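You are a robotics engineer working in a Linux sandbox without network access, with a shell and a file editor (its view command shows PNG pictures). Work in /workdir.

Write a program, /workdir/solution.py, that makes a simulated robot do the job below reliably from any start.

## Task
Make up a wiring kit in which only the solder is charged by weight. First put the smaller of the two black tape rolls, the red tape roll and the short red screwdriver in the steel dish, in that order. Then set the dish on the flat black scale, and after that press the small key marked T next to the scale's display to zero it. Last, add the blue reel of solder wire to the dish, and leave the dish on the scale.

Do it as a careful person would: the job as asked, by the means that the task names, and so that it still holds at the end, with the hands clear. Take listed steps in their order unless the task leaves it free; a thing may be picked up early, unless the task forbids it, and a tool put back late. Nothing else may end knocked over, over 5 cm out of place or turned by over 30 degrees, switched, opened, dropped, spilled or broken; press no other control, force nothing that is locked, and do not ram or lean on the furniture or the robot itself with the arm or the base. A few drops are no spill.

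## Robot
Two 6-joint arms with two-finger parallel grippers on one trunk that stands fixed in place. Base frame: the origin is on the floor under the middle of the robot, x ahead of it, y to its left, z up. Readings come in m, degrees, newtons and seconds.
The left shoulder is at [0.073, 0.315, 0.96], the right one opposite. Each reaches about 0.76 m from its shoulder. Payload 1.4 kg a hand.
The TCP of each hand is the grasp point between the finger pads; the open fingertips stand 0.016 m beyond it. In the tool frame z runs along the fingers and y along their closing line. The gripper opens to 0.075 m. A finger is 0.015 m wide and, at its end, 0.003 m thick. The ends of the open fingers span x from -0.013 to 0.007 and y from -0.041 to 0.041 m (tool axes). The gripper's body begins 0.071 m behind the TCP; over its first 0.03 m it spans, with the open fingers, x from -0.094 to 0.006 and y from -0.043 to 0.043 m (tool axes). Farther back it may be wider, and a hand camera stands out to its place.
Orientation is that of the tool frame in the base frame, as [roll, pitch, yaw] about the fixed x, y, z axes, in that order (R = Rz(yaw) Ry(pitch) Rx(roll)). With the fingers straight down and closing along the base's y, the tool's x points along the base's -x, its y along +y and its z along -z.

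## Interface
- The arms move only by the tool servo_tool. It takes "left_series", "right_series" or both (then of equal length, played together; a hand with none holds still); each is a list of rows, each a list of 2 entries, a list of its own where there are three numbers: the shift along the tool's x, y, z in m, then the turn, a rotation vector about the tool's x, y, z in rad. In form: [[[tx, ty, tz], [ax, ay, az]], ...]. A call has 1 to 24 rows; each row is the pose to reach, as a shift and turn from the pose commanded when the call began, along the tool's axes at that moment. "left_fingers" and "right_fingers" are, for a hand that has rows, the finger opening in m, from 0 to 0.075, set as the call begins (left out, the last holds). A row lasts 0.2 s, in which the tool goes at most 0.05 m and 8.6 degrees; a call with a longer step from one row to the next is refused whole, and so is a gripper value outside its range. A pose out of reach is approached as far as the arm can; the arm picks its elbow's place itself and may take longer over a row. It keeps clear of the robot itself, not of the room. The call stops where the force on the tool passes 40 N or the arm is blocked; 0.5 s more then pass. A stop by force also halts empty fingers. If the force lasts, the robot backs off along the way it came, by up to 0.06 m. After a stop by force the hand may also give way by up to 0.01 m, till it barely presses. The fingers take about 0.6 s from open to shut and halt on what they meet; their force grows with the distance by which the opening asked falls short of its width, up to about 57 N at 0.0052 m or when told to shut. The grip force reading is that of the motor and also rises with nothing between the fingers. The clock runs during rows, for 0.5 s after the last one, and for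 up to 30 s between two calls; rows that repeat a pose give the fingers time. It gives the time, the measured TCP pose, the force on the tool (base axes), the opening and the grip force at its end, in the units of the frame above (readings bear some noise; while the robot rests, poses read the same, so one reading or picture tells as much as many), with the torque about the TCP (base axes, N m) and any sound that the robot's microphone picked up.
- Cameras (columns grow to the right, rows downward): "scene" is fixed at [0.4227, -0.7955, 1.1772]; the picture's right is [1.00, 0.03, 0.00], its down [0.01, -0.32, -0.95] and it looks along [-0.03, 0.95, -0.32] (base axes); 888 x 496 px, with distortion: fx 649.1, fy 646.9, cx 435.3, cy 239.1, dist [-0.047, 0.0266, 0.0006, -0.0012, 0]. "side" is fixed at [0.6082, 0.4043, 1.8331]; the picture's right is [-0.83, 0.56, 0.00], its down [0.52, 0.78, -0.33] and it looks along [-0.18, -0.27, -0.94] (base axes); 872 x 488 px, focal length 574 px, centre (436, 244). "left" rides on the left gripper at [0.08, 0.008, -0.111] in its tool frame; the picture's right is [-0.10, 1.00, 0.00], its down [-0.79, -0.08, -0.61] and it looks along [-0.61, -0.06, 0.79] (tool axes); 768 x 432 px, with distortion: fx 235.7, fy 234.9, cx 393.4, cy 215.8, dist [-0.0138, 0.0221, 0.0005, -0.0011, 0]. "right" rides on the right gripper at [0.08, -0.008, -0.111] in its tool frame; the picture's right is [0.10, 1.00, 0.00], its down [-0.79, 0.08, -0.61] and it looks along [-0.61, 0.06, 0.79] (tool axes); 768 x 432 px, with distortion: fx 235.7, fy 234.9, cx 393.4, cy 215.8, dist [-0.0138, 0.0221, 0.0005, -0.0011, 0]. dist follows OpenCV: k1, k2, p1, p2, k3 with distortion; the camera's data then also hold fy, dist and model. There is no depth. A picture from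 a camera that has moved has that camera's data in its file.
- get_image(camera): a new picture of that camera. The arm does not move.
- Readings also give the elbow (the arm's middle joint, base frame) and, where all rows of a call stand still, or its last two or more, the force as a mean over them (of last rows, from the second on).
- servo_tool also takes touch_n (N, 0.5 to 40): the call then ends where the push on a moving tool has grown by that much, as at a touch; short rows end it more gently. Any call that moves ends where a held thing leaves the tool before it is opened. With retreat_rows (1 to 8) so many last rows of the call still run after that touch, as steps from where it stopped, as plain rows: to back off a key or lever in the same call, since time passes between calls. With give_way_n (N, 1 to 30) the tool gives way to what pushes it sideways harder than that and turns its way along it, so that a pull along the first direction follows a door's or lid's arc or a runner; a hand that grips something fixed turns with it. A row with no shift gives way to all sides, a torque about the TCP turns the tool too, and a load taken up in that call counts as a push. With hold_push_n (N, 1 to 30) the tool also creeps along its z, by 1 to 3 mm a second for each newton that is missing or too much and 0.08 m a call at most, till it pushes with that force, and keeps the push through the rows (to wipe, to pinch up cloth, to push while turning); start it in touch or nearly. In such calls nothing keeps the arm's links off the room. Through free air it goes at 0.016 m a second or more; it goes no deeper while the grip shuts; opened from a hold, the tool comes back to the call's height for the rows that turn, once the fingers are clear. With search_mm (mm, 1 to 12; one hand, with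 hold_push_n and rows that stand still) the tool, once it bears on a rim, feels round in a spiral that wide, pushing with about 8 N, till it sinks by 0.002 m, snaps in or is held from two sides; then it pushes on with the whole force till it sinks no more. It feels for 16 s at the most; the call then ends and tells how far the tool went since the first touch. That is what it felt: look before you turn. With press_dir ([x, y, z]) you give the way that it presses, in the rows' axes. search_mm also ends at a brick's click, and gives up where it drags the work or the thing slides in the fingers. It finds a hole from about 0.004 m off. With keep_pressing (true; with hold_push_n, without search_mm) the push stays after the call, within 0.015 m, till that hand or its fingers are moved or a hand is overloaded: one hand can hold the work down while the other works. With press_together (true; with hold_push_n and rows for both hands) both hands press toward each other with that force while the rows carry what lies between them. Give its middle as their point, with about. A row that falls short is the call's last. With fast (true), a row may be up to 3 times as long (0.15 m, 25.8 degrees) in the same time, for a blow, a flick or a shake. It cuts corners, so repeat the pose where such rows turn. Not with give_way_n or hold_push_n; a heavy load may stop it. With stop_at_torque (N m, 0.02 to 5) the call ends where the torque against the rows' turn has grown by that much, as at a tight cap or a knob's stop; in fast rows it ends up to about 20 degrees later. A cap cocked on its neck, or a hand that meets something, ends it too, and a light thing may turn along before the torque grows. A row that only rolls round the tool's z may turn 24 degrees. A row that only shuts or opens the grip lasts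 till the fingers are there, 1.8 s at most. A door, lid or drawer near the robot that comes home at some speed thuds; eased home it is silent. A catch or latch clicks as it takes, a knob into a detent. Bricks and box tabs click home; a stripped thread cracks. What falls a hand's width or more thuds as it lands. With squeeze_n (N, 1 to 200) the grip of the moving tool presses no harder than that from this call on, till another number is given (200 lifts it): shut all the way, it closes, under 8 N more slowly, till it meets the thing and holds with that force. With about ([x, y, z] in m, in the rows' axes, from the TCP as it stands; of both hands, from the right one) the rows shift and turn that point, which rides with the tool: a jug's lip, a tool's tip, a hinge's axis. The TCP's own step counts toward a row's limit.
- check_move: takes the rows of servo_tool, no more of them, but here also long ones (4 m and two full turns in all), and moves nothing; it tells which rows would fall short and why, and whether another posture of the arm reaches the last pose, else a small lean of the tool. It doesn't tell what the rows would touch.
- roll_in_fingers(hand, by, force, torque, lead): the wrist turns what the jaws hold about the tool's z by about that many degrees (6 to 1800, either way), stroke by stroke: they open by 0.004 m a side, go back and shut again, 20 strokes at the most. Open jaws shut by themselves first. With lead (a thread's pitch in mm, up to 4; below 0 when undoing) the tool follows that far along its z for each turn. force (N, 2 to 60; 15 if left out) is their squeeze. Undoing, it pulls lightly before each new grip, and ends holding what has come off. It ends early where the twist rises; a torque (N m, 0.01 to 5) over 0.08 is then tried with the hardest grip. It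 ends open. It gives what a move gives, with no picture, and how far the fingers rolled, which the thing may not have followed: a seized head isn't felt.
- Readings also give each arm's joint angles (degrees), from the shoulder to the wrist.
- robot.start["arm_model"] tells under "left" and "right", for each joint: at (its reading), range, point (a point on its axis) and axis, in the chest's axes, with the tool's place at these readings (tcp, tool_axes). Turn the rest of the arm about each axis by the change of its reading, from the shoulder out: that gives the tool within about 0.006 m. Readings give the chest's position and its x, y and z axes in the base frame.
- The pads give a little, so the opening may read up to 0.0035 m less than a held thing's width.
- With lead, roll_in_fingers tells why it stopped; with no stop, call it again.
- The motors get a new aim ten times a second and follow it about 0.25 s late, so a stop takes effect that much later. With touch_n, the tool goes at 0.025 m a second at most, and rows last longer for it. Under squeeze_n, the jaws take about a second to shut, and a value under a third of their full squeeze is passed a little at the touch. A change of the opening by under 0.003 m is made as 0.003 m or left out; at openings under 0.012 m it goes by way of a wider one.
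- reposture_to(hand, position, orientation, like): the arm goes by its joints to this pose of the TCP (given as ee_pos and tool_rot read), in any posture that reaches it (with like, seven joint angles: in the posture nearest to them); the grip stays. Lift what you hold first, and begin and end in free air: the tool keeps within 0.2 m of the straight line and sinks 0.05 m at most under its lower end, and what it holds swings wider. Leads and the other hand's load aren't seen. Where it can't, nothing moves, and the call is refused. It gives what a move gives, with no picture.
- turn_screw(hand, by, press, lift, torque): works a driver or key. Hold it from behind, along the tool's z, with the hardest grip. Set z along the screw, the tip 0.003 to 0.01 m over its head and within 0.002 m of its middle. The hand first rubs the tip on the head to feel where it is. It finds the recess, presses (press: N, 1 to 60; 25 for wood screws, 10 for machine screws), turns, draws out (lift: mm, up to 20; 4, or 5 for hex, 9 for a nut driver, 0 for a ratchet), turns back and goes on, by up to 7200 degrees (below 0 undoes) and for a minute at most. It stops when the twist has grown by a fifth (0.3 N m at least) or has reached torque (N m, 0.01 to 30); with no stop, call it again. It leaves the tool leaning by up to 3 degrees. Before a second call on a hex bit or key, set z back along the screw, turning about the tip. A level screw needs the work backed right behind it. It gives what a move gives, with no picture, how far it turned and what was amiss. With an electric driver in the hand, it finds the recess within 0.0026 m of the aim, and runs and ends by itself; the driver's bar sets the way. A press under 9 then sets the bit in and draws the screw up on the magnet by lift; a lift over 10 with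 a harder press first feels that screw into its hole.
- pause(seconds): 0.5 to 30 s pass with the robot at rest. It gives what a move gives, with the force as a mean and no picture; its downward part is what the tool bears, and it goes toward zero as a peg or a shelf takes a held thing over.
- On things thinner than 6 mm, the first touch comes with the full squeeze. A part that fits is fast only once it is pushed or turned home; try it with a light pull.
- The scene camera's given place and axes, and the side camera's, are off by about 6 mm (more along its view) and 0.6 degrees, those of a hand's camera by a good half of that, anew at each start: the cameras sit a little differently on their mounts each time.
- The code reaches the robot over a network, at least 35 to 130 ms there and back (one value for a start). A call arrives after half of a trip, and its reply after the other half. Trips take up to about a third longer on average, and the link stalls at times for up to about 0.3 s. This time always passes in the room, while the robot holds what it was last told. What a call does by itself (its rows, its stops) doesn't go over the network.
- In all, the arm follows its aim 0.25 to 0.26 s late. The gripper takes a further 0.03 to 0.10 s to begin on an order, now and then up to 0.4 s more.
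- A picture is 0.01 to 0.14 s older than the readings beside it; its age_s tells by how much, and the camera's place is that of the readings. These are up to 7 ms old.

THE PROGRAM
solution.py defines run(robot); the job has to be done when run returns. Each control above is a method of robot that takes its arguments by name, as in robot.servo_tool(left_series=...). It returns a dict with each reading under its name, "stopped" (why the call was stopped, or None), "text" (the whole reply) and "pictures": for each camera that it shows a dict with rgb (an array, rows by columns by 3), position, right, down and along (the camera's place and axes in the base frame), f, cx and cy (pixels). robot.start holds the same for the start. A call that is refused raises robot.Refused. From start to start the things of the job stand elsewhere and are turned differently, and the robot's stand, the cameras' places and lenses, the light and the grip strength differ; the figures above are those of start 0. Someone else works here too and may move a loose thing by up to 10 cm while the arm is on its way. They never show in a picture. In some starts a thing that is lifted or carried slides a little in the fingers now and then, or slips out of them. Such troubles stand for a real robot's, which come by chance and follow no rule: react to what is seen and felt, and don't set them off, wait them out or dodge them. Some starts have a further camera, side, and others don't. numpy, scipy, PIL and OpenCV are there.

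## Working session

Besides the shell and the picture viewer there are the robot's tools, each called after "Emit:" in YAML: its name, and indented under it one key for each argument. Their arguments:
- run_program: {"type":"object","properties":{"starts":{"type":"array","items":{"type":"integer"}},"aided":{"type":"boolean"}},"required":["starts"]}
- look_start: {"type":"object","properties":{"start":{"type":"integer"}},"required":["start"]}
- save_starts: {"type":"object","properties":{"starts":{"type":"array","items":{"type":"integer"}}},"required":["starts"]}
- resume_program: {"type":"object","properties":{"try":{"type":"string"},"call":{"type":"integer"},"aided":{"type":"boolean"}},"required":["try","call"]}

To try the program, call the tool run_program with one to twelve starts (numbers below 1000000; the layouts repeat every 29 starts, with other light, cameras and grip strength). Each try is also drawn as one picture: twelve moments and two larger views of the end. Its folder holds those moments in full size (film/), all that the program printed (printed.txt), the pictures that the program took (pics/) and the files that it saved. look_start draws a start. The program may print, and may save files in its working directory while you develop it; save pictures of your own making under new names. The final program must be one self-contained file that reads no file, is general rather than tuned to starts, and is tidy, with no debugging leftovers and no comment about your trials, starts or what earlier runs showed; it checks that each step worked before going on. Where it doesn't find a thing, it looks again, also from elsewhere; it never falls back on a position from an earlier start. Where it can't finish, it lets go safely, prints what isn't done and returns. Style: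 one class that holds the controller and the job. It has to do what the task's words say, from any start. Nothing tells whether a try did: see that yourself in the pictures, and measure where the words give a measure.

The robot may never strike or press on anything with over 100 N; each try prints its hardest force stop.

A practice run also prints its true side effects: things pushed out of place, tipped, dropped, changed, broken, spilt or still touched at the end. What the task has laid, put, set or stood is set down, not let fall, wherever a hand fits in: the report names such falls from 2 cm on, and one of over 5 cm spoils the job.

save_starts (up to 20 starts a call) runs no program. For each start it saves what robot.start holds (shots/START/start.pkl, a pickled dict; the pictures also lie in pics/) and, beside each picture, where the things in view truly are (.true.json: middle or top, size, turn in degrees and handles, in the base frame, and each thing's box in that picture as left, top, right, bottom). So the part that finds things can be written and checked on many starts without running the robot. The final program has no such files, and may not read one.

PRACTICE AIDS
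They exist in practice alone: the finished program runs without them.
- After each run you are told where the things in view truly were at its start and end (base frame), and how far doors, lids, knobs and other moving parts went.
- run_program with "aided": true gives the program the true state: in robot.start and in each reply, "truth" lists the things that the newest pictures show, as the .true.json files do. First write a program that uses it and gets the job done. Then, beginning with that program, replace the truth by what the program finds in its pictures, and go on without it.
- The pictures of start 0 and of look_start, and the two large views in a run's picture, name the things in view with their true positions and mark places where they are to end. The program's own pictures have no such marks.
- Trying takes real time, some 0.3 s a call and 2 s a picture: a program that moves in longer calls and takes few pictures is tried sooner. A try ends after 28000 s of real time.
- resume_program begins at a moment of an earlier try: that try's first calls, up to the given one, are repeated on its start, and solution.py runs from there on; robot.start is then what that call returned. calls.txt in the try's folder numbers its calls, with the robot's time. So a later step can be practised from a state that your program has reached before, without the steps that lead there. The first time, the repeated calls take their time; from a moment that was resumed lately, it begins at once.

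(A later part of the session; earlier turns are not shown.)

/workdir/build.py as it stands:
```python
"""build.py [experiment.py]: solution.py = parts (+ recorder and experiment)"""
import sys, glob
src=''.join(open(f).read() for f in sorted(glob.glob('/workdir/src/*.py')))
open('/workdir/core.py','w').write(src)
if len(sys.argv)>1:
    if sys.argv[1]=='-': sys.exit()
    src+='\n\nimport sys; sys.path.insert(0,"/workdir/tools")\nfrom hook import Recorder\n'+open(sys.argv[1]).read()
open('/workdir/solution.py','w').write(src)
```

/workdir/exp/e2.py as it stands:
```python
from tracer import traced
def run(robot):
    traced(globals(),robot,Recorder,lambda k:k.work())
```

Emit:
run_program:
  starts: [99,100,101,102,103,105]
  aided: false

```text
start 99: the program ran to its end; ended at 476 s after 263 calls; force stops 0; side effects: none; picture: runs/030_start99/film.png
truly, at the start (base frame, m): insulating tape middle [0.543, 0.258, 0.786], turned -90.0 degrees; steel parts dish middle [0.424, 0.277, 0.783], turned -92.0 degrees; insulating tape middle [0.552, 0.245, 0.768], turned -90.0 degrees; short screwdriver middle [0.732, 0.253, 0.77], turned -99.0 degrees; kitchen scale middle [0.461, -0.2, 0.769], turned -56.0 degrees; kitchen scale tare button middle [0.42, -0.294, 0.779], slid to -0.0 (shut 0.0, open 0.002); solder reel middle [0.5, -0.011, 0.783], turned -102.0 degrees; handle rest middle [0.439, 0.08, 0.808], turned -152.0 degrees; soldering iron middle [0.559, 0.145, 0.837], turned 28.0 degrees; guitar string middle [0.502, 0.527, 0.777]; guitar string middle [0.501, 0.459, 0.767]; guitar string middle [0.488, 0.703, 0.815]; guitar string middle [0.491, 0.707, 0.813]; guitar string middle [0.483, 0.716, 0.814]; slip-joint pliers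 handle middle [0.545, 0.096, 0.768], turned to 0.0 degrees (shut 0.0, open 28.0); guitar string middle [0.543, 0.541, 0.776]
truly, at the end (base frame, m): insulating tape middle [0.509, -0.199, 0.801], turned -134.0 degrees; steel parts dish middle [0.475, -0.193, 0.799], turned -89.0 degrees; insulating tape middle [0.472, -0.16, 0.8], turned -119.0 degrees; short screwdriver middle [0.494, -0.177, 0.819], turned -123.0 degrees; kitchen scale middle [0.461, -0.2, 0.769], turned -56.0 degrees; kitchen scale tare button middle [0.42, -0.294, 0.779], slid to -0.0 (shut 0.0, open 0.002); solder reel middle [0.455, -0.226, 0.815], turned -95.0 degrees; guitar string middle [0.502, 0.527, 0.777]; guitar string middle [0.501, 0.459, 0.767]; guitar string middle [0.488, 0.703, 0.815]; guitar string middle [0.543, 0.541, 0.776]; guitar string middle [0.491, 0.707, 0.813]; guitar string middle [0.483, 0.716, 0.814]; guitar neck middle [0.579, 0.51, 0.781], turned -33.0 degrees
truly, parts that move: kitchen scale tare button slides from 0 (shut) to 2 (open) mm: -0 at the start, -0 to 2 on the way, -0 at the end; slip-joint pliers handle turns from 0 (shut) to 28 (open) degrees: 0 at the start, 0 to 0 on the way, 0 at the end; sixth tuner key turns from 0 (shut) to 360 (open) degrees: -0 at the start, -0 to -0 on the way, 0 at the end; long-nose pliers handle turns from 0 (shut) to 28 (open) degrees: -0 at the start, -0 to -0 on the way, -0 at the end; fifth tuner key turns from 0 (shut) to 360 (open) degrees: -0 at the start, -0 to -0 on the way, -0 at the end; third tuner key turns from 0 (shut) to 360 (open) degrees: -0 at the start, -0 to -0 on the way, -0 at the end; second tuner key turns from 0 (shut) to 360 (open) degrees: -0 at the start, -0 to -0 on the way, -0 at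 the end; fourth tuner key turns from 0 (shut) to 360 (open) degrees: 0 at the start, 0 to 0 on the way, 0 at the end
The wiring kit is made up.

start 100: the program ran to its end; ended at 1234 s after 601 calls; force stops 0; side effects: none; picture: runs/030_start100/film.png
truly, at the start (base frame, m): insulating tape middle [0.543, 0.258, 0.786], turned -90.0 degrees; steel parts dish middle [0.424, 0.277, 0.783], turned -92.0 degrees; insulating tape middle [0.552, 0.245, 0.768], turned -90.0 degrees; short screwdriver middle [0.732, 0.253, 0.77], turned -99.0 degrees; kitchen scale middle [0.464, -0.227, 0.769], turned 24.0 degrees; kitchen scale tare button middle [0.55, -0.283, 0.779], slid to -0.0 (shut 0.0, open 0.002); solder reel middle [0.433, -0.023, 0.783], turned 7.0 degrees; handle rest middle [0.439, 0.08, 0.808], turned -152.0 degrees; soldering iron middle [0.559, 0.145, 0.837], turned 28.0 degrees; slip-joint pliers middle [0.555, 0.122, 0.768], turned -155.0 degrees; slip-joint pliers handle middle [0.545, 0.096, 0.768], turned to 0.0 degrees (shut 0.0, open 28.0); tape scrap middle [0.597, 0.232, 0.766], turned -90.0 degrees; guitar string middle [0.501, 0.459, 0.767]; long-nose pliers handle middle [0.599, 0.298, 0.766], turned to -0.0 degrees (shut 0.0, open 28.0); long-nose pliers middle [0.617, 0.314, 0.766], turned -173.0 degrees; iron stand middle [0.644, 0.205, 0.807], turned -165.0 degrees
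truly, at the end (base frame, m): insulating tape middle [0.46, -0.242, 0.801], turned -98.0 degrees; steel parts dish middle [0.461, -0.213, 0.799], turned -142.0 degrees; insulating tape middle [0.479, -0.186, 0.8], turned -86.0 degrees; short screwdriver middle [0.48, -0.21, 0.817], turned -177.0 degrees; kitchen scale middle [0.464, -0.227, 0.769], turned 24.0 degrees; kitchen scale tare button middle [0.55, -0.283, 0.779], slid to -0.0 (shut 0.0, open 0.002); solder reel middle [0.432, -0.203, 0.815], turned 7.0 degrees; guitar string middle [0.502, 0.527, 0.777]; guitar string middle [0.501, 0.459, 0.767]; guitar string middle [0.488, 0.703, 0.815]; guitar string middle [0.543, 0.541, 0.776]; guitar string middle [0.49, 0.707, 0.813]; guitar string middle [0.483, 0.716, 0.814]; guitar neck middle [0.579, 0.51, 0.781], turned -33.0 degrees
truly, parts that move: kitchen scale tare button slides from 0 (shut) to 2 (open) mm: -0 at the start, -0 to 0.3 on the way, -0 at the end; slip-joint pliers handle turns from 0 (shut) to 28 (open) degrees: 0 at the start, 0 to 0 on the way, 0 at the end; long-nose pliers handle turns from 0 (shut) to 28 (open) degrees: -0 at the start, -0 to -0 on the way, -0 at the end; sixth tuner key turns from 0 (shut) to 360 (open) degrees: -0 at the start, -0 to -0 on the way, -0 at the end; fifth tuner key turns from 0 (shut) to 360 (open) degrees: -0 at the start, -0 to -0 on the way, -0 at the end; third tuner key turns from 0 (shut) to 360 (open) degrees: -0 at the start, -0 to -0 on the way, -0 at the end; second tuner key turns from 0 (shut) to 360 (open) degrees: -0 at the start, -0 to -0 on the way, -0 at the end
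Mishap: the left arm fell short
Mishap: the left arm fell short
Mishap: the scale is not to be seen
Mishap: the scale is not to be seen
Mishap: the scale is not to be seen
The wiring kit is made up.

start 101: the program ran to its end; ended at 478 s after 260 calls; force stops 0; side effects: none; picture: runs/030_start101/film.png
truly, at the start (base frame, m): insulating tape middle [0.543, 0.258, 0.786], turned -90.0 degrees; steel parts dish middle [0.424, 0.277, 0.783], turned -92.0 degrees; insulating tape middle [0.552, 0.245, 0.768], turned -90.0 degrees; short screwdriver middle [0.732, 0.253, 0.77], turned -99.0 degrees; kitchen scale middle [0.498, -0.192, 0.769], turned 113.0 degrees; kitchen scale tare button middle [0.556, -0.108, 0.779], slid to -0.0 (shut 0.0, open 0.002); solder reel middle [0.525, -0.018, 0.783], turned -86.0 degrees; handle rest middle [0.439, 0.08, 0.808], turned -152.0 degrees; string offcut middle [0.464, 0.538, 0.763]; soldering iron middle [0.559, 0.145, 0.837], turned 28.0 degrees; guitar string middle [0.502, 0.527, 0.777]; guitar string middle [0.501, 0.459, 0.767]; guitar string middle [0.488, 0.703, 0.815]; guitar string middle [0.491, 0.707, 0.813]; guitar string middle [0.483, 0.716, 0.814]; slip-joint pliers handle middle [0.545, 0.096, 0.768], turned to 0.0 degrees (shut 0.0, open 28.0)
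truly, at the end (base frame, m): insulating tape middle [0.511, -0.223, 0.801], turned -64.0 degrees; steel parts dish middle [0.486, -0.202, 0.799], turned -104.0 degrees; insulating tape middle [0.487, -0.172, 0.8], turned -47.0 degrees; short screwdriver middle [0.5, -0.197, 0.819], turned -148.0 degrees; kitchen scale middle [0.498, -0.192, 0.769], turned 113.0 degrees; kitchen scale tare button middle [0.556, -0.108, 0.779], slid to -0.0 (shut 0.0, open 0.002); solder reel middle [0.46, -0.227, 0.815], turned -110.0 degrees; guitar string middle [0.501, 0.459, 0.767]; guitar string middle [0.502, 0.527, 0.777]; guitar neck middle [0.579, 0.51, 0.781], turned -33.0 degrees; long-nose pliers middle [0.618, 0.314, 0.766], turned -174.0 degrees; long-nose pliers handle middle [0.598, 0.299, 0.766], turned to -0.0 degrees (shut 0.0, open 28.0); large screwdriver middle [0.691, 0.398, 0.773], turned -65.0 degrees; sixth tuner key middle [0.659, 0.4, 0.795], turned to 0.0 degrees (shut 0.0, open 360.0)
truly, parts that move: kitchen scale tare button slides from 0 (shut) to 2 (open) mm: -0 at the start, -0 to 2 on the way, -0 at the end; slip-joint pliers handle turns from 0 (shut) to 28 (open) degrees: 0 at the start, 0 to 0 on the way, 0 at the end; long-nose pliers handle turns from 0 (shut) to 28 (open) degrees: -0 at the start, -0 to -0 on the way, -0 at the end; sixth tuner key turns from 0 (shut) to 360 (open) degrees: -0 at the start, -0 to -0 on the way, 0 at the end; fifth tuner key turns from 0 (shut) to 360 (open) degrees: -0 at the start, -0 to -0 on the way, -0 at the end; third tuner key turns from 0 (shut) to 360 (open) degrees: -0 at the start, -0 to -0 on the way, -0 at the end
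The wiring kit is made up.

start 102: the program ran to its end; ended at 481 s after 257 calls; force stops 0; side effects: none; picture: runs/030_start102/film.png
truly, at the start (base frame, m): insulating tape middle [0.493, 0.308, 0.786], turned -90.0 degrees; steel parts dish middle [0.374, 0.327, 0.783], turned -92.0 degrees; insulating tape middle [0.502, 0.295, 0.768], turned -90.0 degrees; short screwdriver middle [0.682, 0.303, 0.77], turned -99.0 degrees; kitchen scale middle [0.451, -0.158, 0.769], turned 76.0 degrees; kitchen scale tare button middle [0.548, -0.126, 0.779], slid to -0.0 (shut 0.0, open 0.002); solder reel middle [0.415, 0.007, 0.783], turned 62.0 degrees; soldering iron middle [0.509, 0.195, 0.837], turned 28.0 degrees; handle rest middle [0.389, 0.13, 0.808], turned -152.0 degrees; guitar string middle [0.451, 0.509, 0.767]; long-nose pliers handle middle [0.549, 0.348, 0.766], turned to -0.0 degrees (shut 0.0, open 28.0); long-nose pliers middle [0.568, 0.364, 0.766], turned -173.0 degrees; tape scrap middle [0.547, 0.282, 0.766], turned -90.0 degrees; slip-joint pliers middle [0.505, 0.172, 0.768], turned -155.0 degrees; slip-joint pliers handle middle [0.495, 0.146, 0.768], turned to 0.0 degrees (shut 0.0, open 28.0); guitar string middle [0.452, 0.577, 0.777]
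truly, at the end (base frame, m): insulating tape middle [0.471, -0.172, 0.801], turned -128.0 degrees; steel parts dish middle [0.437, -0.165, 0.799], turned -100.0 degrees; insulating tape middle [0.435, -0.133, 0.8], turned -123.0 degrees; short screwdriver middle [0.456, -0.151, 0.819], turned -123.0 degrees; kitchen scale middle [0.451, -0.158, 0.769], turned 76.0 degrees; kitchen scale tare button middle [0.548, -0.126, 0.779], slid to -0.0 (shut 0.0, open 0.002); solder reel middle [0.418, -0.19, 0.815], turned 85.0 degrees; guitar string middle [0.451, 0.509, 0.767]; guitar string middle [0.452, 0.577, 0.777]; guitar string middle [0.493, 0.591, 0.776]; guitar neck middle [0.529, 0.56, 0.781], turned -33.0 degrees; guitar string middle [0.438, 0.753, 0.815]; guitar string middle [0.441, 0.757, 0.813]; long-nose pliers middle [0.568, 0.364, 0.766], turned -173.0 degrees; guitar string middle [0.433, 0.766, 0.814]; long-nose pliers handle middle [0.549, 0.348, 0.766], turned to -0.0 degrees (shut 0.0, open 28.0)
truly, parts that move: kitchen scale tare button slides from 0 (shut) to 2 (open) mm: -0 at the start, -0 to 2 on the way, -0 at the end; long-nose pliers handle turns from 0 (shut) to 28 (open) degrees: -0 at the start, -0 to -0 on the way, -0 at the end; slip-joint pliers handle turns from 0 (shut) to 28 (open) degrees: 0 at the start, 0 to 0 on the way, 0 at the end; sixth tuner key turns from 0 (shut) to 360 (open) degrees: -0 at the start, -0 to -0 on the way, -0 at the end; fifth tuner key turns from 0 (shut) to 360 (open) degrees: -0 at the start, -0 to -0 on the way, -0 at the end; fourth tuner key turns from 0 (shut) to 360 (open) degrees: -0 at the start, -0 to -0 on the way, -0 at the end
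Mishap: the fingers do not hold the red tape as they should
The wiring kit is made up.

start 103: the program ran to its end; ended at 482 s after 252 calls; force stops 0; side effects: none; picture: runs/030_start103/film.png
truly, at the start (base frame, m): insulating tape middle [0.543, 0.308, 0.786], turned -90.0 degrees; steel parts dish middle [0.424, 0.327, 0.783], turned -92.0 degrees; insulating tape middle [0.552, 0.295, 0.768], turned -90.0 degrees; short screwdriver middle [0.732, 0.303, 0.77], turned -99.0 degrees; kitchen scale middle [0.496, -0.192, 0.769], turned 109.0 degrees; kitchen scale tare button middle [0.559, -0.112, 0.779], slid to -0.0 (shut 0.0, open 0.002); solder reel middle [0.469, 0.032, 0.783], turned -19.0 degrees; handle rest middle [0.439, 0.13, 0.808], turned -152.0 degrees; string offcut middle [0.464, 0.588, 0.763]; guitar string middle [0.501, 0.509, 0.767]; guitar string middle [0.502, 0.577, 0.777]; soldering iron middle [0.559, 0.195, 0.837], turned 28.0 degrees; slip-joint pliers handle middle [0.545, 0.146, 0.768], turned to 0.0 degrees (shut 0.0, open 28.0); guitar string middle [0.543, 0.591, 0.776]; guitar string middle [0.488, 0.753, 0.815]; slip-joint pliers middle [0.555, 0.172, 0.768], turned -155.0 degrees
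truly, at the end (base frame, m): insulating tape middle [0.483, -0.232, 0.801], turned -180.0 degrees; steel parts dish middle [0.471, -0.201, 0.799], turned -142.0 degrees; insulating tape middle [0.487, -0.175, 0.8], turned -148.0 degrees; short screwdriver middle [0.483, -0.202, 0.819], turned 177.0 degrees; kitchen scale middle [0.496, -0.192, 0.769], turned 109.0 degrees; kitchen scale tare button middle [0.559, -0.112, 0.779], slid to -0.0 (shut 0.0, open 0.002); solder reel middle [0.44, -0.202, 0.815], turned 23.0 degrees; guitar string middle [0.501, 0.509, 0.767]; guitar string middle [0.502, 0.577, 0.777]; guitar neck middle [0.579, 0.56, 0.781], turned -33.0 degrees; soldering iron middle [0.566, 0.197, 0.836], turned 29.0 degrees; long-nose pliers middle [0.618, 0.364, 0.766], turned -173.0 degrees; handle rest middle [0.439, 0.13, 0.808], turned -152.0 degrees; long-nose pliers handle middle [0.599, 0.348, 0.766], turned to -0.0 degrees (shut 0.0, open 28.0)
truly, parts that move: kitchen scale tare button slides from 0 (shut) to 2 (open) mm: -0 at the start, -0 to 2 on the way, -0 at the end; slip-joint pliers handle turns from 0 (shut) to 28 (open) degrees: 0 at the start, 0 to 0 on the way, 0 at the end; long-nose pliers handle turns from 0 (shut) to 28 (open) degrees: -0 at the start, -0 to -0 on the way, -0 at the end; sixth tuner key turns from 0 (shut) to 360 (open) degrees: -0 at the start, -0 to -0 on the way, -0 at the end; fifth tuner key turns from 0 (shut) to 360 (open) degrees: -0 at the start, -0 to -0 on the way, -0 at the end
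The wiring kit is made up.

start 105: the program ran to its end; ended at 492 s after 265 calls; force stops 0; side effects: none; picture: runs/030_start105/film.png
truly, at the start (base frame, m): insulating tape middle [0.543, 0.208, 0.786], turned -90.0 degrees; steel parts dish middle [0.424, 0.227, 0.783], turned -92.0 degrees; insulating tape middle [0.552, 0.195, 0.768], turned -90.0 degrees; short screwdriver middle [0.732, 0.203, 0.77], turned -99.0 degrees; kitchen scale middle [0.458, -0.309, 0.769], turned -167.0 degrees; kitchen scale tare button middle [0.385, -0.237, 0.779], slid to -0.0 (shut 0.0, open 0.002); solder reel middle [0.516, -0.104, 0.783], turned 126.0 degrees; handle rest middle [0.439, 0.03, 0.808], turned -152.0 degrees; string offcut middle [0.464, 0.488, 0.763]; guitar string middle [0.502, 0.477, 0.777]; soldering iron middle [0.559, 0.095, 0.837], turned 28.0 degrees; guitar string middle [0.488, 0.653, 0.815]; guitar string middle [0.501, 0.409, 0.767]; guitar string middle [0.483, 0.666, 0.814]; guitar string middle [0.491, 0.657, 0.813]; guitar string middle [0.543, 0.491, 0.776]
truly, at the end (base frame, m): insulating tape middle [0.493, -0.336, 0.801], turned -40.0 degrees; steel parts dish middle [0.459, -0.323, 0.799], turned -92.0 degrees; insulating tape middle [0.462, -0.293, 0.8], turned -130.0 degrees; short screwdriver middle [0.479, -0.315, 0.819], turned -139.0 degrees; kitchen scale middle [0.458, -0.309, 0.769], turned -167.0 degrees; kitchen scale tare button middle [0.385, -0.237, 0.779], slid to -0.0 (shut 0.0, open 0.002); solder reel middle [0.437, -0.356, 0.815], turned -107.0 degrees; string offcut middle [0.464, 0.488, 0.763]; guitar string middle [0.502, 0.477, 0.777]; guitar string middle [0.501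, 0.409, 0.767]; guitar string middle [0.488, 0.653, 0.815]; guitar string middle [0.491, 0.657, 0.813]; guitar string middle [0.483, 0.666, 0.814]; guitar string middle [0.543, 0.491, 0.776]; guitar neck middle [0.579, 0.46, 0.781], turned -33.0 degrees
truly, parts that move: kitchen scale tare button slides from 0 (shut) to 2 (open) mm: -0 at the start, -0 to 2 on the way, -0 at the end; sixth tuner key turns from 0 (shut) to 360 (open) degrees: -0 at the start, -0 to -0 on the way, -0 at the end; fifth tuner key turns from 0 (shut) to 360 (open) degrees: -0 at the start, -0 to -0 on the way, -0 at the end; long-nose pliers handle turns from 0 (shut) to 28 (open) degrees: -0 at the start, -0 to -0 on the way, -0 at the end; fourth tuner key turns from 0 (shut) to 360 (open) degrees: -0 at the start, -0 to -0 on the way, -0 at the end; slip-joint pliers handle turns from 0 (shut) to 28 (open) degrees: 0 at the start, 0 to 0 on the way, 0 at the end; third tuner key turns from 0 (shut) to 360 (open) degrees: -0 at the start, -0 to -0 on the way, -0 at the end
The wiring kit is made up.
```

View /workdir/runs/030_start100/film.png

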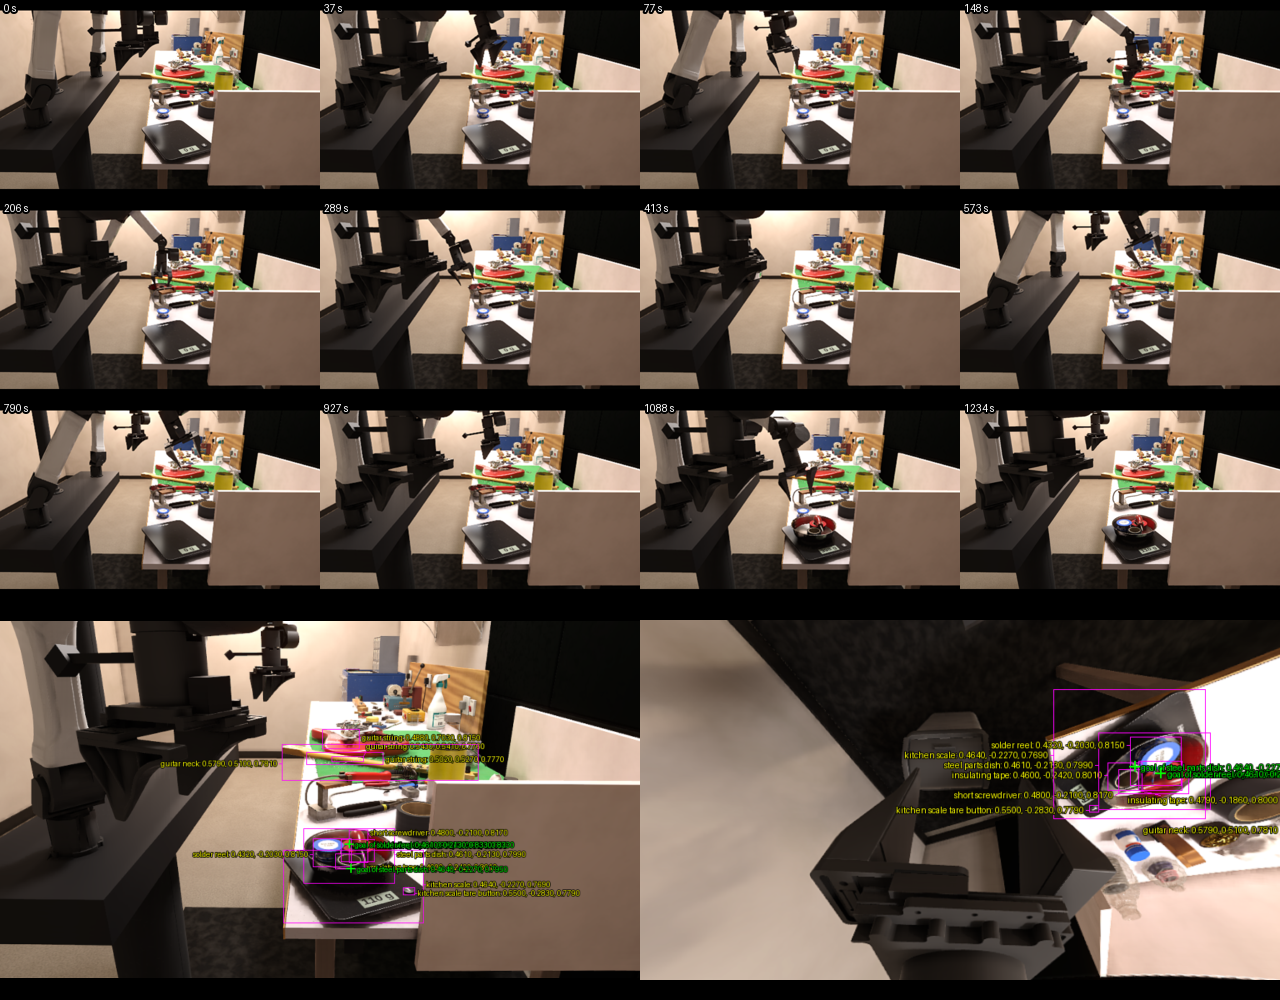

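```bash
cd /workdir; ls runs/030_start100; ls runs/030_start100/pics | wc -l; head -c 1500 runs/030_start100/calls.txt; echo; cat tools/calls.py; cat tools/hook.py
```

```text
calls.txt
film
film.png
pics
printed.txt
solution.py
298
1 2.4 s servo_tool
2 6.2 s servo_tool
3 8.2 s servo_tool
4 8.3 s get_image
5 11.9 s servo_tool
6 11.9 s get_image
7 13.5 s servo_tool
8 13.6 s get_image
9 17.3 s servo_tool
10 17.3 s get_image
11 21.1 s servo_tool
12 21.2 s get_image
13 25.0 s servo_tool
14 28.7 s servo_tool
15 28.8 s get_image
16 30.6 s servo_tool
17 30.6 s get_image
18 34.0 s servo_tool
19 34.1 s get_image
20 36.7 s servo_tool
21 36.7 s get_image
22 39.3 s servo_tool
23 39.4 s get_image
24 42.6 s servo_tool
25 45.7 s servo_tool
26 48.3 s servo_tool
27 48.4 s get_image
28 51.4 s servo_tool
29 51.4 s get_image
30 55.2 s servo_tool
31 55.3 s get_image
32 58.3 s servo_tool
33 58.4 s get_image
34 60.1 s servo_tool
35 60.2 s get_image
36 63.9 s servo_tool
37 67.2 s servo_tool
38 67.3 s get_image
39 71.5 s servo_tool
40 71.6 s get_image
41 74.2 s servo_tool
42 74.3 s get_image
43 77.3 s servo_tool
44 77.3 s get_image
45 80.7 s servo_tool
46 84.1 s servo_tool
47 117.9 s servo_tool
48 121.4 s servo_tool
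49 122.2 s servo_tool
50 123.0 s servo_tool
51 123.0 s get_image
52 124.8 s servo_tool
53 125.6 s servo_tool
54 126.4 s servo_tool
55 127.2 s servo_tool
56 128.0 s servo_tool
57 128.9 s servo_tool
58 129.7 s servo_tool
59 130.7 s servo_tool
60 131.6 s servo_tool
61 132.4 s servo_tool
62 133.2 s servo_tool
63 134.1 s servo_tool
64 134.9 s servo_tool
65 136.2 s servo_tool
66 137.1 s servo_tool
67 137.9 s servo_tool
68 140.3 s servo_tool
69 144.1 s servo_tool
70 147.5 s servo_tool
71 148.2 s servo_tool
72 148.3 s get_im
import sys; sys.path[:0]=['/workdir/tools']
from dev import *
# calls.py run hand from to [thing]
L=pickle.load(open(f'/workdir/runs/{sys.argv[1]}/log.pkl','rb')); h=sys.argv[2]
for i in range(int(sys.argv[3]),int(sys.argv[4])+1):
    n,k,r=L[i]
    if n!='servo_tool' or h+'_series' not in k: continue
    rows=np.array(k[h+'_series']); Rm=Rotation.from_euler('xyz',r[h+'_tool_rot'],degrees=True).as_matrix()
    t=[f"{t['centre']} t{t.get('tilt')}" for t in r.get('truth') or [] if len(sys.argv)>5 and sys.argv[5] in t['name']]
    print(i,len(rows),'d',Rm@rows[-1,0]*1e3,np.degrees(Rm@rows[-1,1]),'at',np.array(r[h+'_ee_pos'])*1e3,np.degrees(Rm[:2,2]),'q',np.delete(r[h+'_joint angles'],2)[1:5],'Fz',r[h+'_contact_force'][2],'g',r[h+'_finger_gap'],*t,r['stopped'] or '','OOR' if 'out of reach' in r['text'] else '')
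# development only: records every call of the robot
import pickle, time, numpy as np
class Recorder:
    def __init__(s,robot):
        s._r=robot; s.Refused=robot.Refused; s.start=robot.start; s.log=[('start',{},robot.start)]; s.truth={}
        s._see(robot.start); s.out=open('log.txt','w'); s.t0=time.time()
    def _see(s,r):
        for t in r.get('truth') or []:
            n=t['name']
            if n=='insulating tape': n='black tape' if t['size'][0]<0.05 else 'red tape'
            s.truth[n]=dict(t,call=len(s.log)-1)
    def note(s,*a): print(f'[{len(s.log)-1} {time.time()-s.t0:.0f}s]',*a,file=s.out,flush=True)
    def __getattr__(s,name):
        f=getattr(s._r,name)
        def g(**k):
            r=f(**k); s.log.append((name,k,r)); s._see(r); return r
        return g
    def save(s):
        L=[]
        for n,k,r in s.log:
            r=dict(r); r['pictures']={c:{a:b for a,b in p.items() if a!='rgb'} for c,p in (r.get('pictures') or {}).items()}; L.append((n,k,r))
        pickle.dump(L,open('log.pkl','wb'))
def load(run):
    import cv2
    L=pickle.load(open(run+'/log.pkl','rb'))
    import glob
    F={c:sorted(glob.glob(f'{run}/pics/*_{c}.png'),key=lambda f:int(f.split('/')[-1].split('_')[0])) for c in ('left','right','side','scene')}
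    for i,(n,k,r) in enumerate(L):
        for c,p in r['pictures'].items():
            if F[c]: p['rgb']=cv2.imread(F[c].pop(0))[...,::-1].copy()
    return L
class Replay:
    class Refused(Exception): pass
    class End(BaseException): pass
    def __init__(s,run,stop=None):
        s.L=load(run); s.start=s.L[0][2]; s.i=0; s.stop=stop or len(s.L)-1; s.truth={}; s.log=[0]; s._see(s.start)
    _see=Recorder._see
    def note(s,*a): print(f'[{s.i}]',*a)
    def __getattr__(s,name):
        if name.startswith('_'): raise AttributeError(name)
        def g(**k):
            if s.i>=s.stop: raise Replay.End
            s.i+=1; s.log.append(0); n,_,r=s.L[s.i]; assert n==name,(s.i,n,name); s._see(r); return r
        return g
```

```bash
cd /workdir; cp solution.py /tmp/pure_030.py; python3 build.py exp/e2.py
```

```text
(no output)
```

Emit:
run_program:
  starts: [100,129,106,107,108]
  aided: true

```text
start 100: the program ran to its end; ended at 1099 s after 523 calls; force stops 0; side effects: none; picture: runs/031_start100/film.png
truly, at the start (base frame, m): insulating tape middle [0.543, 0.258, 0.786], turned -90.0 degrees; steel parts dish middle [0.424, 0.277, 0.783], turned -92.0 degrees; insulating tape middle [0.552, 0.245, 0.768], turned -90.0 degrees; short screwdriver middle [0.732, 0.253, 0.77], turned -99.0 degrees; kitchen scale middle [0.464, -0.227, 0.769], turned 24.0 degrees; kitchen scale tare button middle [0.55, -0.283, 0.779], slid to -0.0 (shut 0.0, open 0.002); solder reel middle [0.433, -0.023, 0.783], turned 7.0 degrees; handle rest middle [0.439, 0.08, 0.808], turned -152.0 degrees; soldering iron middle [0.559, 0.145, 0.837], turned 28.0 degrees; slip-joint pliers middle [0.555, 0.122, 0.768], turned -155.0 degrees; slip-joint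 pliers handle middle [0.545, 0.096, 0.768], turned to 0.0 degrees (shut 0.0, open 28.0); tape scrap middle [0.597, 0.232, 0.766], turned -90.0 degrees; guitar string middle [0.501, 0.459, 0.767]; long-nose pliers handle middle [0.599, 0.298, 0.766], turned to -0.0 degrees (shut 0.0, open 28.0); long-nose pliers middle [0.617, 0.314, 0.766], turned -173.0 degrees; iron stand middle [0.644, 0.205, 0.807], turned -165.0 degrees
truly, at the end (base frame, m): insulating tape middle [0.478, -0.241, 0.801], turned -23.0 degrees; steel parts dish middle [0.452, -0.218, 0.799], turned -77.0 degrees; insulating tape middle [0.45, -0.196, 0.8], turned -71.0 degrees; short screwdriver middle [0.464, -0.22, 0.819], turned 29.0 degrees; kitchen scale middle [0.464, -0.227, 0.769], turned 24.0 degrees; kitchen scale tare button middle [0.55, -0.283, 0.779], slid to -0.0 (shut 0.0, open 0.002); solder reel middle [0.43, -0.24, 0.815], turned 86.0 degrees; guitar string middle [0.502, 0.527, 0.777]; guitar string middle [0.501, 0.459, 0.767]; guitar string middle [0.488, 0.703, 0.815]; guitar string middle [0.543, 0.541, 0.776]; guitar string middle [0.49, 0.707, 0.813]; guitar string middle [0.483, 0.716, 0.814]; guitar neck middle [0.579, 0.51, 0.781], turned -33.0 degrees
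truly, parts that move: kitchen scale tare button slides from 0 (shut) to 2 (open) mm: -0 at the start, -0 to 2 on the way, -0 at the end; slip-joint pliers handle turns from 0 (shut) to 28 (open) degrees: 0 at the start, 0 to 0 on the way, 0 at the end; long-nose pliers handle turns from 0 (shut) to 28 (open) degrees: -0 at the start, -0 to -0 on the way, -0 at the end; sixth tuner key turns from 0 (shut) to 360 (open) degrees: -0 at the start, -0 to -0 on the way, -0 at the end; fifth tuner key turns from 0 (shut) to 360 (open) degrees: -0 at the start, -0 to -0 on the way, 0 at the end; third tuner key turns from 0 (shut) to 360 (open) degrees: -0 at the start, -0 to -0 on the way, -0 at the end; second tuner key turns from 0 (shut) to 360 (open) degrees: -0 at the start, -0 to -0 on the way, -0 at the end; fourth tuner key turns from 0 (shut) to 360 (open) degrees: -0 at the start, -0 to -0 on the way, -0 at the end
Mishap: the scale is not to be seen
Mishap: the scale is not to be seen
Mishap: stopped in row 14 (left hand): the held thing left the tool; the commanded pose is now the measured one
Mishap: the fingers meet something on the way to the reel
The wiring kit is made up.

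start 129: the program ran to its end; ended at 2481 s after 1112 calls; force stops 0; side effects: none; picture: runs/031_start129/film.png
truly, at the start (base frame, m): insulating tape middle [0.543, 0.258, 0.786], turned -90.0 degrees; steel parts dish middle [0.424, 0.277, 0.783], turned -92.0 degrees; insulating tape middle [0.552, 0.245, 0.768], turned -90.0 degrees; short screwdriver middle [0.732, 0.253, 0.77], turned -99.0 degrees; kitchen scale middle [0.464, -0.227, 0.769], turned 24.0 degrees; kitchen scale tare button middle [0.55, -0.283, 0.779], slid to -0.0 (shut 0.0, open 0.002); solder reel middle [0.433, -0.023, 0.783], turned 7.0 degrees; handle rest middle [0.439, 0.08, 0.808], turned -152.0 degrees; string offcut middle [0.464, 0.538, 0.763]; guitar string middle [0.502, 0.527, 0.777]; guitar string middle [0.501, 0.459, 0.767]; soldering iron middle [0.559, 0.145, 0.837], turned 28.0 degrees; guitar string middle [0.488, 0.703, 0.815]; guitar string middle [0.49, 0.707, 0.813]; guitar string middle [0.483, 0.716, 0.814]; guitar string middle [0.543, 0.541, 0.776]
truly, at the end (base frame, m): insulating tape middle [0.452, 0.247, 0.783], turned -43.0 degrees; steel parts dish middle [0.424, 0.26, 0.781], turned -90.0 degrees; insulating tape middle [0.424, 0.29, 0.782], turned -28.0 degrees; short screwdriver middle [0.442, 0.269, 0.802], turned -134.0 degrees; kitchen scale middle [0.464, -0.227, 0.769], turned 24.0 degrees; kitchen scale tare button middle [0.55, -0.283, 0.779], slid to -0.0 (shut 0.0, open 0.002); solder reel middle [0.433, -0.023, 0.783], turned 7.0 degrees; string offcut middle [0.464, 0.538, 0.763]; guitar string middle [0.502, 0.527, 0.777]; guitar string middle [0.501, 0.459, 0.767]; guitar string middle [0.543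, 0.541, 0.776]; guitar string middle [0.488, 0.703, 0.815]; guitar string middle [0.49, 0.707, 0.813]; guitar neck middle [0.579, 0.51, 0.781], turned -33.0 degrees
truly, parts that move: kitchen scale tare button slides from 0 (shut) to 2 (open) mm: -0 at the start, -0 to -0 on the way, -0 at the end; sixth tuner key turns from 0 (shut) to 360 (open) degrees: -0 at the start, -0 to -0 on the way, 0 at the end; long-nose pliers handle turns from 0 (shut) to 28 (open) degrees: -0 at the start, -0 to -0 on the way, -0 at the end; fifth tuner key turns from 0 (shut) to 360 (open) degrees: -0 at the start, -0 to -0 on the way, 0 at the end; slip-joint pliers handle turns from 0 (shut) to 28 (open) degrees: 0 at the start, 0 to 0 on the way, 0 at the end; third tuner key turns from 0 (shut) to 360 (open) degrees: -0 at the start, -0 to -0 on the way, -0 at the end
Mishap: the scale is not to be seen
Mishap: the scale is not to be seen
Mishap: the scale is not to be seen
Mishap: the scale is not to be seen
Mishap: the scale is not to be seen
Mishap: the scale is not to be seen
Mishap: the scale is not to be seen
Mishap: the scale is not to be seen
Mishap: the scale is not to be seen
Mishap: the scale is not to be seen
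Not done: find the scale; set the dish on the scale; zero the scale; add the solder reel to the dish

start 106: the program ran to its end; ended at 615 s after 322 calls; force stops 0; side effects: none; picture: runs/031_start106/film.png
truly, at the start (base frame, m): insulating tape middle [0.543, 0.308, 0.786], turned -90.0 degrees; steel parts dish middle [0.424, 0.327, 0.783], turned -92.0 degrees; insulating tape middle [0.552, 0.295, 0.768], turned -90.0 degrees; short screwdriver middle [0.732, 0.303, 0.77], turned -99.0 degrees; kitchen scale middle [0.497, -0.173, 0.769], turned -13.0 degrees; kitchen scale tare button middle [0.532, -0.269, 0.779], slid to -0.0 (shut 0.0, open 0.002); solder reel middle [0.421, 0.031, 0.783], turned 155.0 degrees; handle rest middle [0.439, 0.13, 0.808], turned -152.0 degrees; string offcut middle [0.464, 0.588, 0.763]; soldering iron middle [0.559, 0.195, 0.837], turned 28.0 degrees; guitar string middle [0.501, 0.509, 0.767]; guitar string middle [0.502, 0.577, 0.777]; slip-joint pliers handle middle [0.545, 0.146, 0.768], turned to 0.0 degrees (shut 0.0, open 28.0); guitar string middle [0.543, 0.591, 0.776]; slip-joint pliers middle [0.555, 0.172, 0.768], turned -155.0 degrees; guitar string middle [0.488, 0.753, 0.815]
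truly, at the end (base frame, m): insulating tape middle [0.531, -0.166, 0.801], turned -31.0 degrees; steel parts dish middle [0.498, -0.159, 0.799], turned -92.0 degrees; insulating tape middle [0.493, -0.13, 0.8], turned 71.0 degrees; short screwdriver middle [0.506, -0.195, 0.804], turned -88.0 degrees; kitchen scale middle [0.497, -0.173, 0.769], turned -13.0 degrees; kitchen scale tare button middle [0.532, -0.269, 0.779], slid to -0.0 (shut 0.0, open 0.002); solder reel middle [0.459, -0.168, 0.826], turned -76.0 degrees; string offcut middle [0.464, 0.588, 0.763]; guitar string middle [0.501, 0.509, 0.767]; guitar string middle [0.502, 0.577, 0.777]; guitar string middle [0.543, 0.591, 0.776]; guitar neck middle [0.579, 0.56, 0.781], turned -33.0 degrees; guitar string middle [0.488, 0.753, 0.815]; guitar string middle [0.491, 0.757, 0.813]; guitar string middle [0.483, 0.766, 0.814]; long-nose pliers middle [0.618, 0.364, 0.766], turned -173.0 degrees
truly, parts that move: kitchen scale tare button slides from 0 (shut) to 2 (open) mm: -0 at the start, -0 to 1.7 on the way, -0 at the end; slip-joint pliers handle turns from 0 (shut) to 28 (open) degrees: 0 at the start, 0 to 0 on the way, 0 at the end; long-nose pliers handle turns from 0 (shut) to 28 (open) degrees: -0 at the start, -0 to -0 on the way, -0 at the end; sixth tuner key turns from 0 (shut) to 360 (open) degrees: -0 at the start, -0 to -0 on the way, -0 at the end; fifth tuner key turns from 0 (shut) to 360 (open) degrees: -0 at the start, -0 to -0 on the way, -0 at the end
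Mishap: the display does not show zero
Mishap: the display does not show zero
Mishap: the reel meets something on its way down
The wiring kit is made up.

start 107: the program ran to its end; ended at 451 s after 250 calls; force stops 0; side effects: none; picture: runs/031_start107/film.png
truly, at the start (base frame, m): insulating tape middle [0.543, 0.258, 0.786], turned -90.0 degrees; steel parts dish middle [0.424, 0.277, 0.783], turned -92.0 degrees; insulating tape middle [0.552, 0.245, 0.768], turned -90.0 degrees; short screwdriver middle [0.732, 0.253, 0.77], turned -99.0 degrees; kitchen scale middle [0.476, -0.197, 0.769], turned -100.0 degrees; kitchen scale tare button middle [0.382, -0.236, 0.779], slid to -0.0 (shut 0.0, open 0.002); solder reel middle [0.457, -0.038, 0.783], turned -178.0 degrees; handle rest middle [0.439, 0.08, 0.808], turned -152.0 degrees; guitar string middle [0.502, 0.527, 0.777]; guitar string middle [0.501, 0.459, 0.767]; soldering iron middle [0.559, 0.145, 0.837], turned 28.0 degrees; guitar string middle [0.488, 0.703, 0.815]; guitar string middle [0.49, 0.707, 0.813]; guitar string middle [0.543, 0.541, 0.776]; guitar string middle [0.483, 0.716, 0.814]; guitar neck middle [0.579, 0.51, 0.781], turned -33.0 degrees
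truly, at the end (base frame, m): insulating tape middle [0.527, -0.218, 0.801], turned -129.0 degrees; steel parts dish middle [0.491, -0.205, 0.799], turned -91.0 degrees; insulating tape middle [0.491, -0.172, 0.8], turned -8.0 degrees; short screwdriver middle [0.505, -0.196, 0.819], turned -144.0 degrees; kitchen scale middle [0.476, -0.197, 0.769], turned -100.0 degrees; kitchen scale tare button middle [0.382, -0.236, 0.779], slid to -0.0 (shut 0.0, open 0.002); solder reel middle [0.466, -0.235, 0.815], turned -137.0 degrees; guitar string middle [0.502, 0.527, 0.777]; guitar string middle [0.501, 0.459, 0.767]; guitar string middle [0.543, 0.541, 0.776]; guitar string middle [0.488, 0.703, 0.815]; guitar neck middle [0.579, 0.51, 0.781], turned -33.0 degrees; guitar string middle [0.49, 0.707, 0.813]; guitar string middle [0.483, 0.716, 0.814]; long-nose pliers middle [0.617, 0.314, 0.766], turned -173.0 degrees; long-nose pliers handle middle [0.599, 0.298, 0.766], turned to -0.0 degrees (shut 0.0, open 28.0)
truly, parts that move: kitchen scale tare button slides from 0 (shut) to 2 (open) mm: -0 at the start, -0 to 2 on the way, -0 at the end; long-nose pliers handle turns from 0 (shut) to 28 (open) degrees: -0 at the start, -0 to -0 on the way, -0 at the end; sixth tuner key turns from 0 (shut) to 360 (open) degrees: -0 at the start, -0 to -0 on the way, -0 at the end; fifth tuner key turns from 0 (shut) to 360 (open) degrees: -0 at the start, -0 to -0 on the way, -0 at the end; slip-joint pliers handle turns from 0 (shut) to 28 (open) degrees: 0 at the start, 0 to 0 on the way, 0 at the end; third tuner key turns from 0 (shut) to 360 (open) degrees: -0 at the start, -0 to -0 on the way, -0 at the end; fourth tuner key turns from 0 (shut) to 360 (open) degrees: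 -0 at the start, -0 to -0 on the way, -0 at the end; second tuner key turns from 0 (shut) to 360 (open) degrees: -0 at the start, -0 to -0 on the way, -0 at the end
The wiring kit is made up.

start 108: the program ran to its end; ended at 1037 s after 511 calls; force stops 0; side effects: none; picture: runs/031_start108/film.png
truly, at the start (base frame, m): insulating tape middle [0.543, 0.258, 0.786], turned -90.0 degrees; steel parts dish middle [0.424, 0.277, 0.783], turned -92.0 degrees; insulating tape middle [0.552, 0.245, 0.768], turned -90.0 degrees; short screwdriver middle [0.732, 0.253, 0.77], turned -99.0 degrees; kitchen scale middle [0.515, -0.227, 0.769], turned 101.0 degrees; kitchen scale tare button middle [0.589, -0.157, 0.779], slid to -0.0 (shut 0.0, open 0.002); solder reel middle [0.462, -0.059, 0.783], turned -78.0 degrees; handle rest middle [0.439, 0.08, 0.808], turned -152.0 degrees; soldering iron middle [0.559, 0.145, 0.837], turned 28.0 degrees; guitar string middle [0.502, 0.527, 0.777]; guitar string middle [0.501, 0.459, 0.767]; guitar string middle [0.488, 0.703, 0.815]; guitar string middle [0.491, 0.707, 0.813]; guitar string middle [0.483, 0.716, 0.814]; slip-joint pliers handle middle [0.545, 0.096, 0.768], turned to 0.0 degrees (shut 0.0, open 28.0); guitar string middle [0.543, 0.541, 0.776]
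truly, at the end (base frame, m): insulating tape middle [0.527, -0.25, 0.801], turned 149.0 degrees; steel parts dish middle [0.496, -0.233, 0.799], turned -82.0 degrees; insulating tape middle [0.488, -0.209, 0.8], turned -91.0 degrees; short screwdriver middle [0.488, -0.261, 0.803], turned 56.0 degrees; kitchen scale middle [0.515, -0.227, 0.769], turned 101.0 degrees; kitchen scale tare button middle [0.589, -0.157, 0.779], slid to -0.0 (shut 0.0, open 0.002); solder reel middle [0.489, -0.215, 0.832], turned -85.0 degrees; guitar string middle [0.502, 0.527, 0.777]; guitar string middle [0.501, 0.459, 0.767]; guitar neck middle [0.579, 0.51, 0.781], turned -33.0 degrees
truly, parts that move: kitchen scale tare button slides from 0 (shut) to 2 (open) mm: -0 at the start, -0 to 2 on the way, -0 at the end; slip-joint pliers handle turns from 0 (shut) to 28 (open) degrees: 0 at the start, 0 to 0 on the way, 0 at the end; sixth tuner key turns from 0 (shut) to 360 (open) degrees: -0 at the start, -0 to -0 on the way, -0 at the end; long-nose pliers handle turns from 0 (shut) to 28 (open) degrees: -0 at the start, -0 to -0 on the way, -0 at the end; fifth tuner key turns from 0 (shut) to 360 (open) degrees: -0 at the start, -0 to -0 on the way, -0 at the end; third tuner key turns from 0 (shut) to 360 (open) degrees: -0 at the start, -0 to -0 on the way, -0 at the end; bass knob turns from 0 (shut) to 290 (open) degrees: 0 at the start, 0 to 0 on the way, 0 at the end; fourth tuner key turns from 0 (shut) to 360 (open) degrees: -0 at the start, -0 to -0 on the way, -0 at the end
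Mishap: the dish is not to be seen
Mishap: the dish is not to be seen
Mishap: the dish is not to be seen
Mishap: stopped in row 5 (right hand): the held thing left the tool; the commanded pose is now the measured one
The wiring kit is made up.
```

```bash
cd /workdir; cat tools/lg.sh; cat tools/lk.py; grep -v "settle\|fingers" runs/031_start129/log.txt | sed -n '1,14p'| cut -c1-200; grep -n "move_dish" runs/031_start129/log.txt | head -3
```

```text
#!/bin/bash
# lg.sh run from to [grep -v pattern]
sed 's/^\[\([0-9]*\) [0-9]*s\]/\1/' /workdir/runs/$1/log.txt | awk -v a=${2:-0} -v b=${3:-9999} '$1>=a && $1<=b' | grep -v "${4:-XXXX}" | sed 's/ \+/ /g; s/0\.\([0-9]\{3\}\)[0-9]/.\1/g' | cut -c1-170
import sys; sys.path[:0]=['/workdir/tools']
from dev import *
# lk.py run cols scale i j k ...
W=looks(sys.argv[1],[int(a) for a in sys.argv[4:]]); mont([drawn(v) for v in W],int(sys.argv[2]),'/workdir/view/a.png',float(sys.argv[3]),[f'#{v.n} call {v.call}' for v in W])
[45 169s]  search black tape [0.5408,0.2522,0.7927 y0 t0,0] 0.83 views 19
[45 179s]  search dish [0.4216,0.2714,0.8007 y0 t0,0] 0.76 views 19
[45 185s]  search red tape [0.5482,0.2387,0.7737 y0 t0,0] 0.55 views 19
[45 191s]  search reel [0.4242,-0.0290,0.7857 y-6 t0,0] 0.78 views 19
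[45 206s]  search scale [0.4950,-0.3104,0.7757 y24 t0,0] 0.85 views 19
[45 220s]  search screwdriver [0.6981,0.2427,0.7712 y9 t0,0] 0.76 views 19
[45 221s]  refine dish [0.4218,0.2704,0.8017 y0 t1,-2] 0.79 shift [ 0.2 -1.   1. ]
[45 221s]  refine scale [0.4948,-0.3102,0.7760 y24 t0,0] 0.85 shift [-0.2  0.2  0.3]
[45 228s]    black tape [0.5408,0.2522,0.7927 y0 t0,0]
[45 228s]    dish [0.4218,0.2704,0.8017 y0 t1,-2]
[45 228s]    red tape [0.5482,0.2387,0.7737 y0 t0,0]
[45 228s]    reel [0.4242,-0.0290,0.7857 y-6 t0,0]
[45 228s]    scale [0.4948,-0.3102,0.7760 y24 t0,0]
[45 228s]    screwdriver [0.6981,0.2427,0.7712 y9 t0,0]
154:[149 524s] >move_dish 
238:[211 900s]  move_dish RAISED the scale is not to be seen
255:[267 1113s] >move_dish 
```

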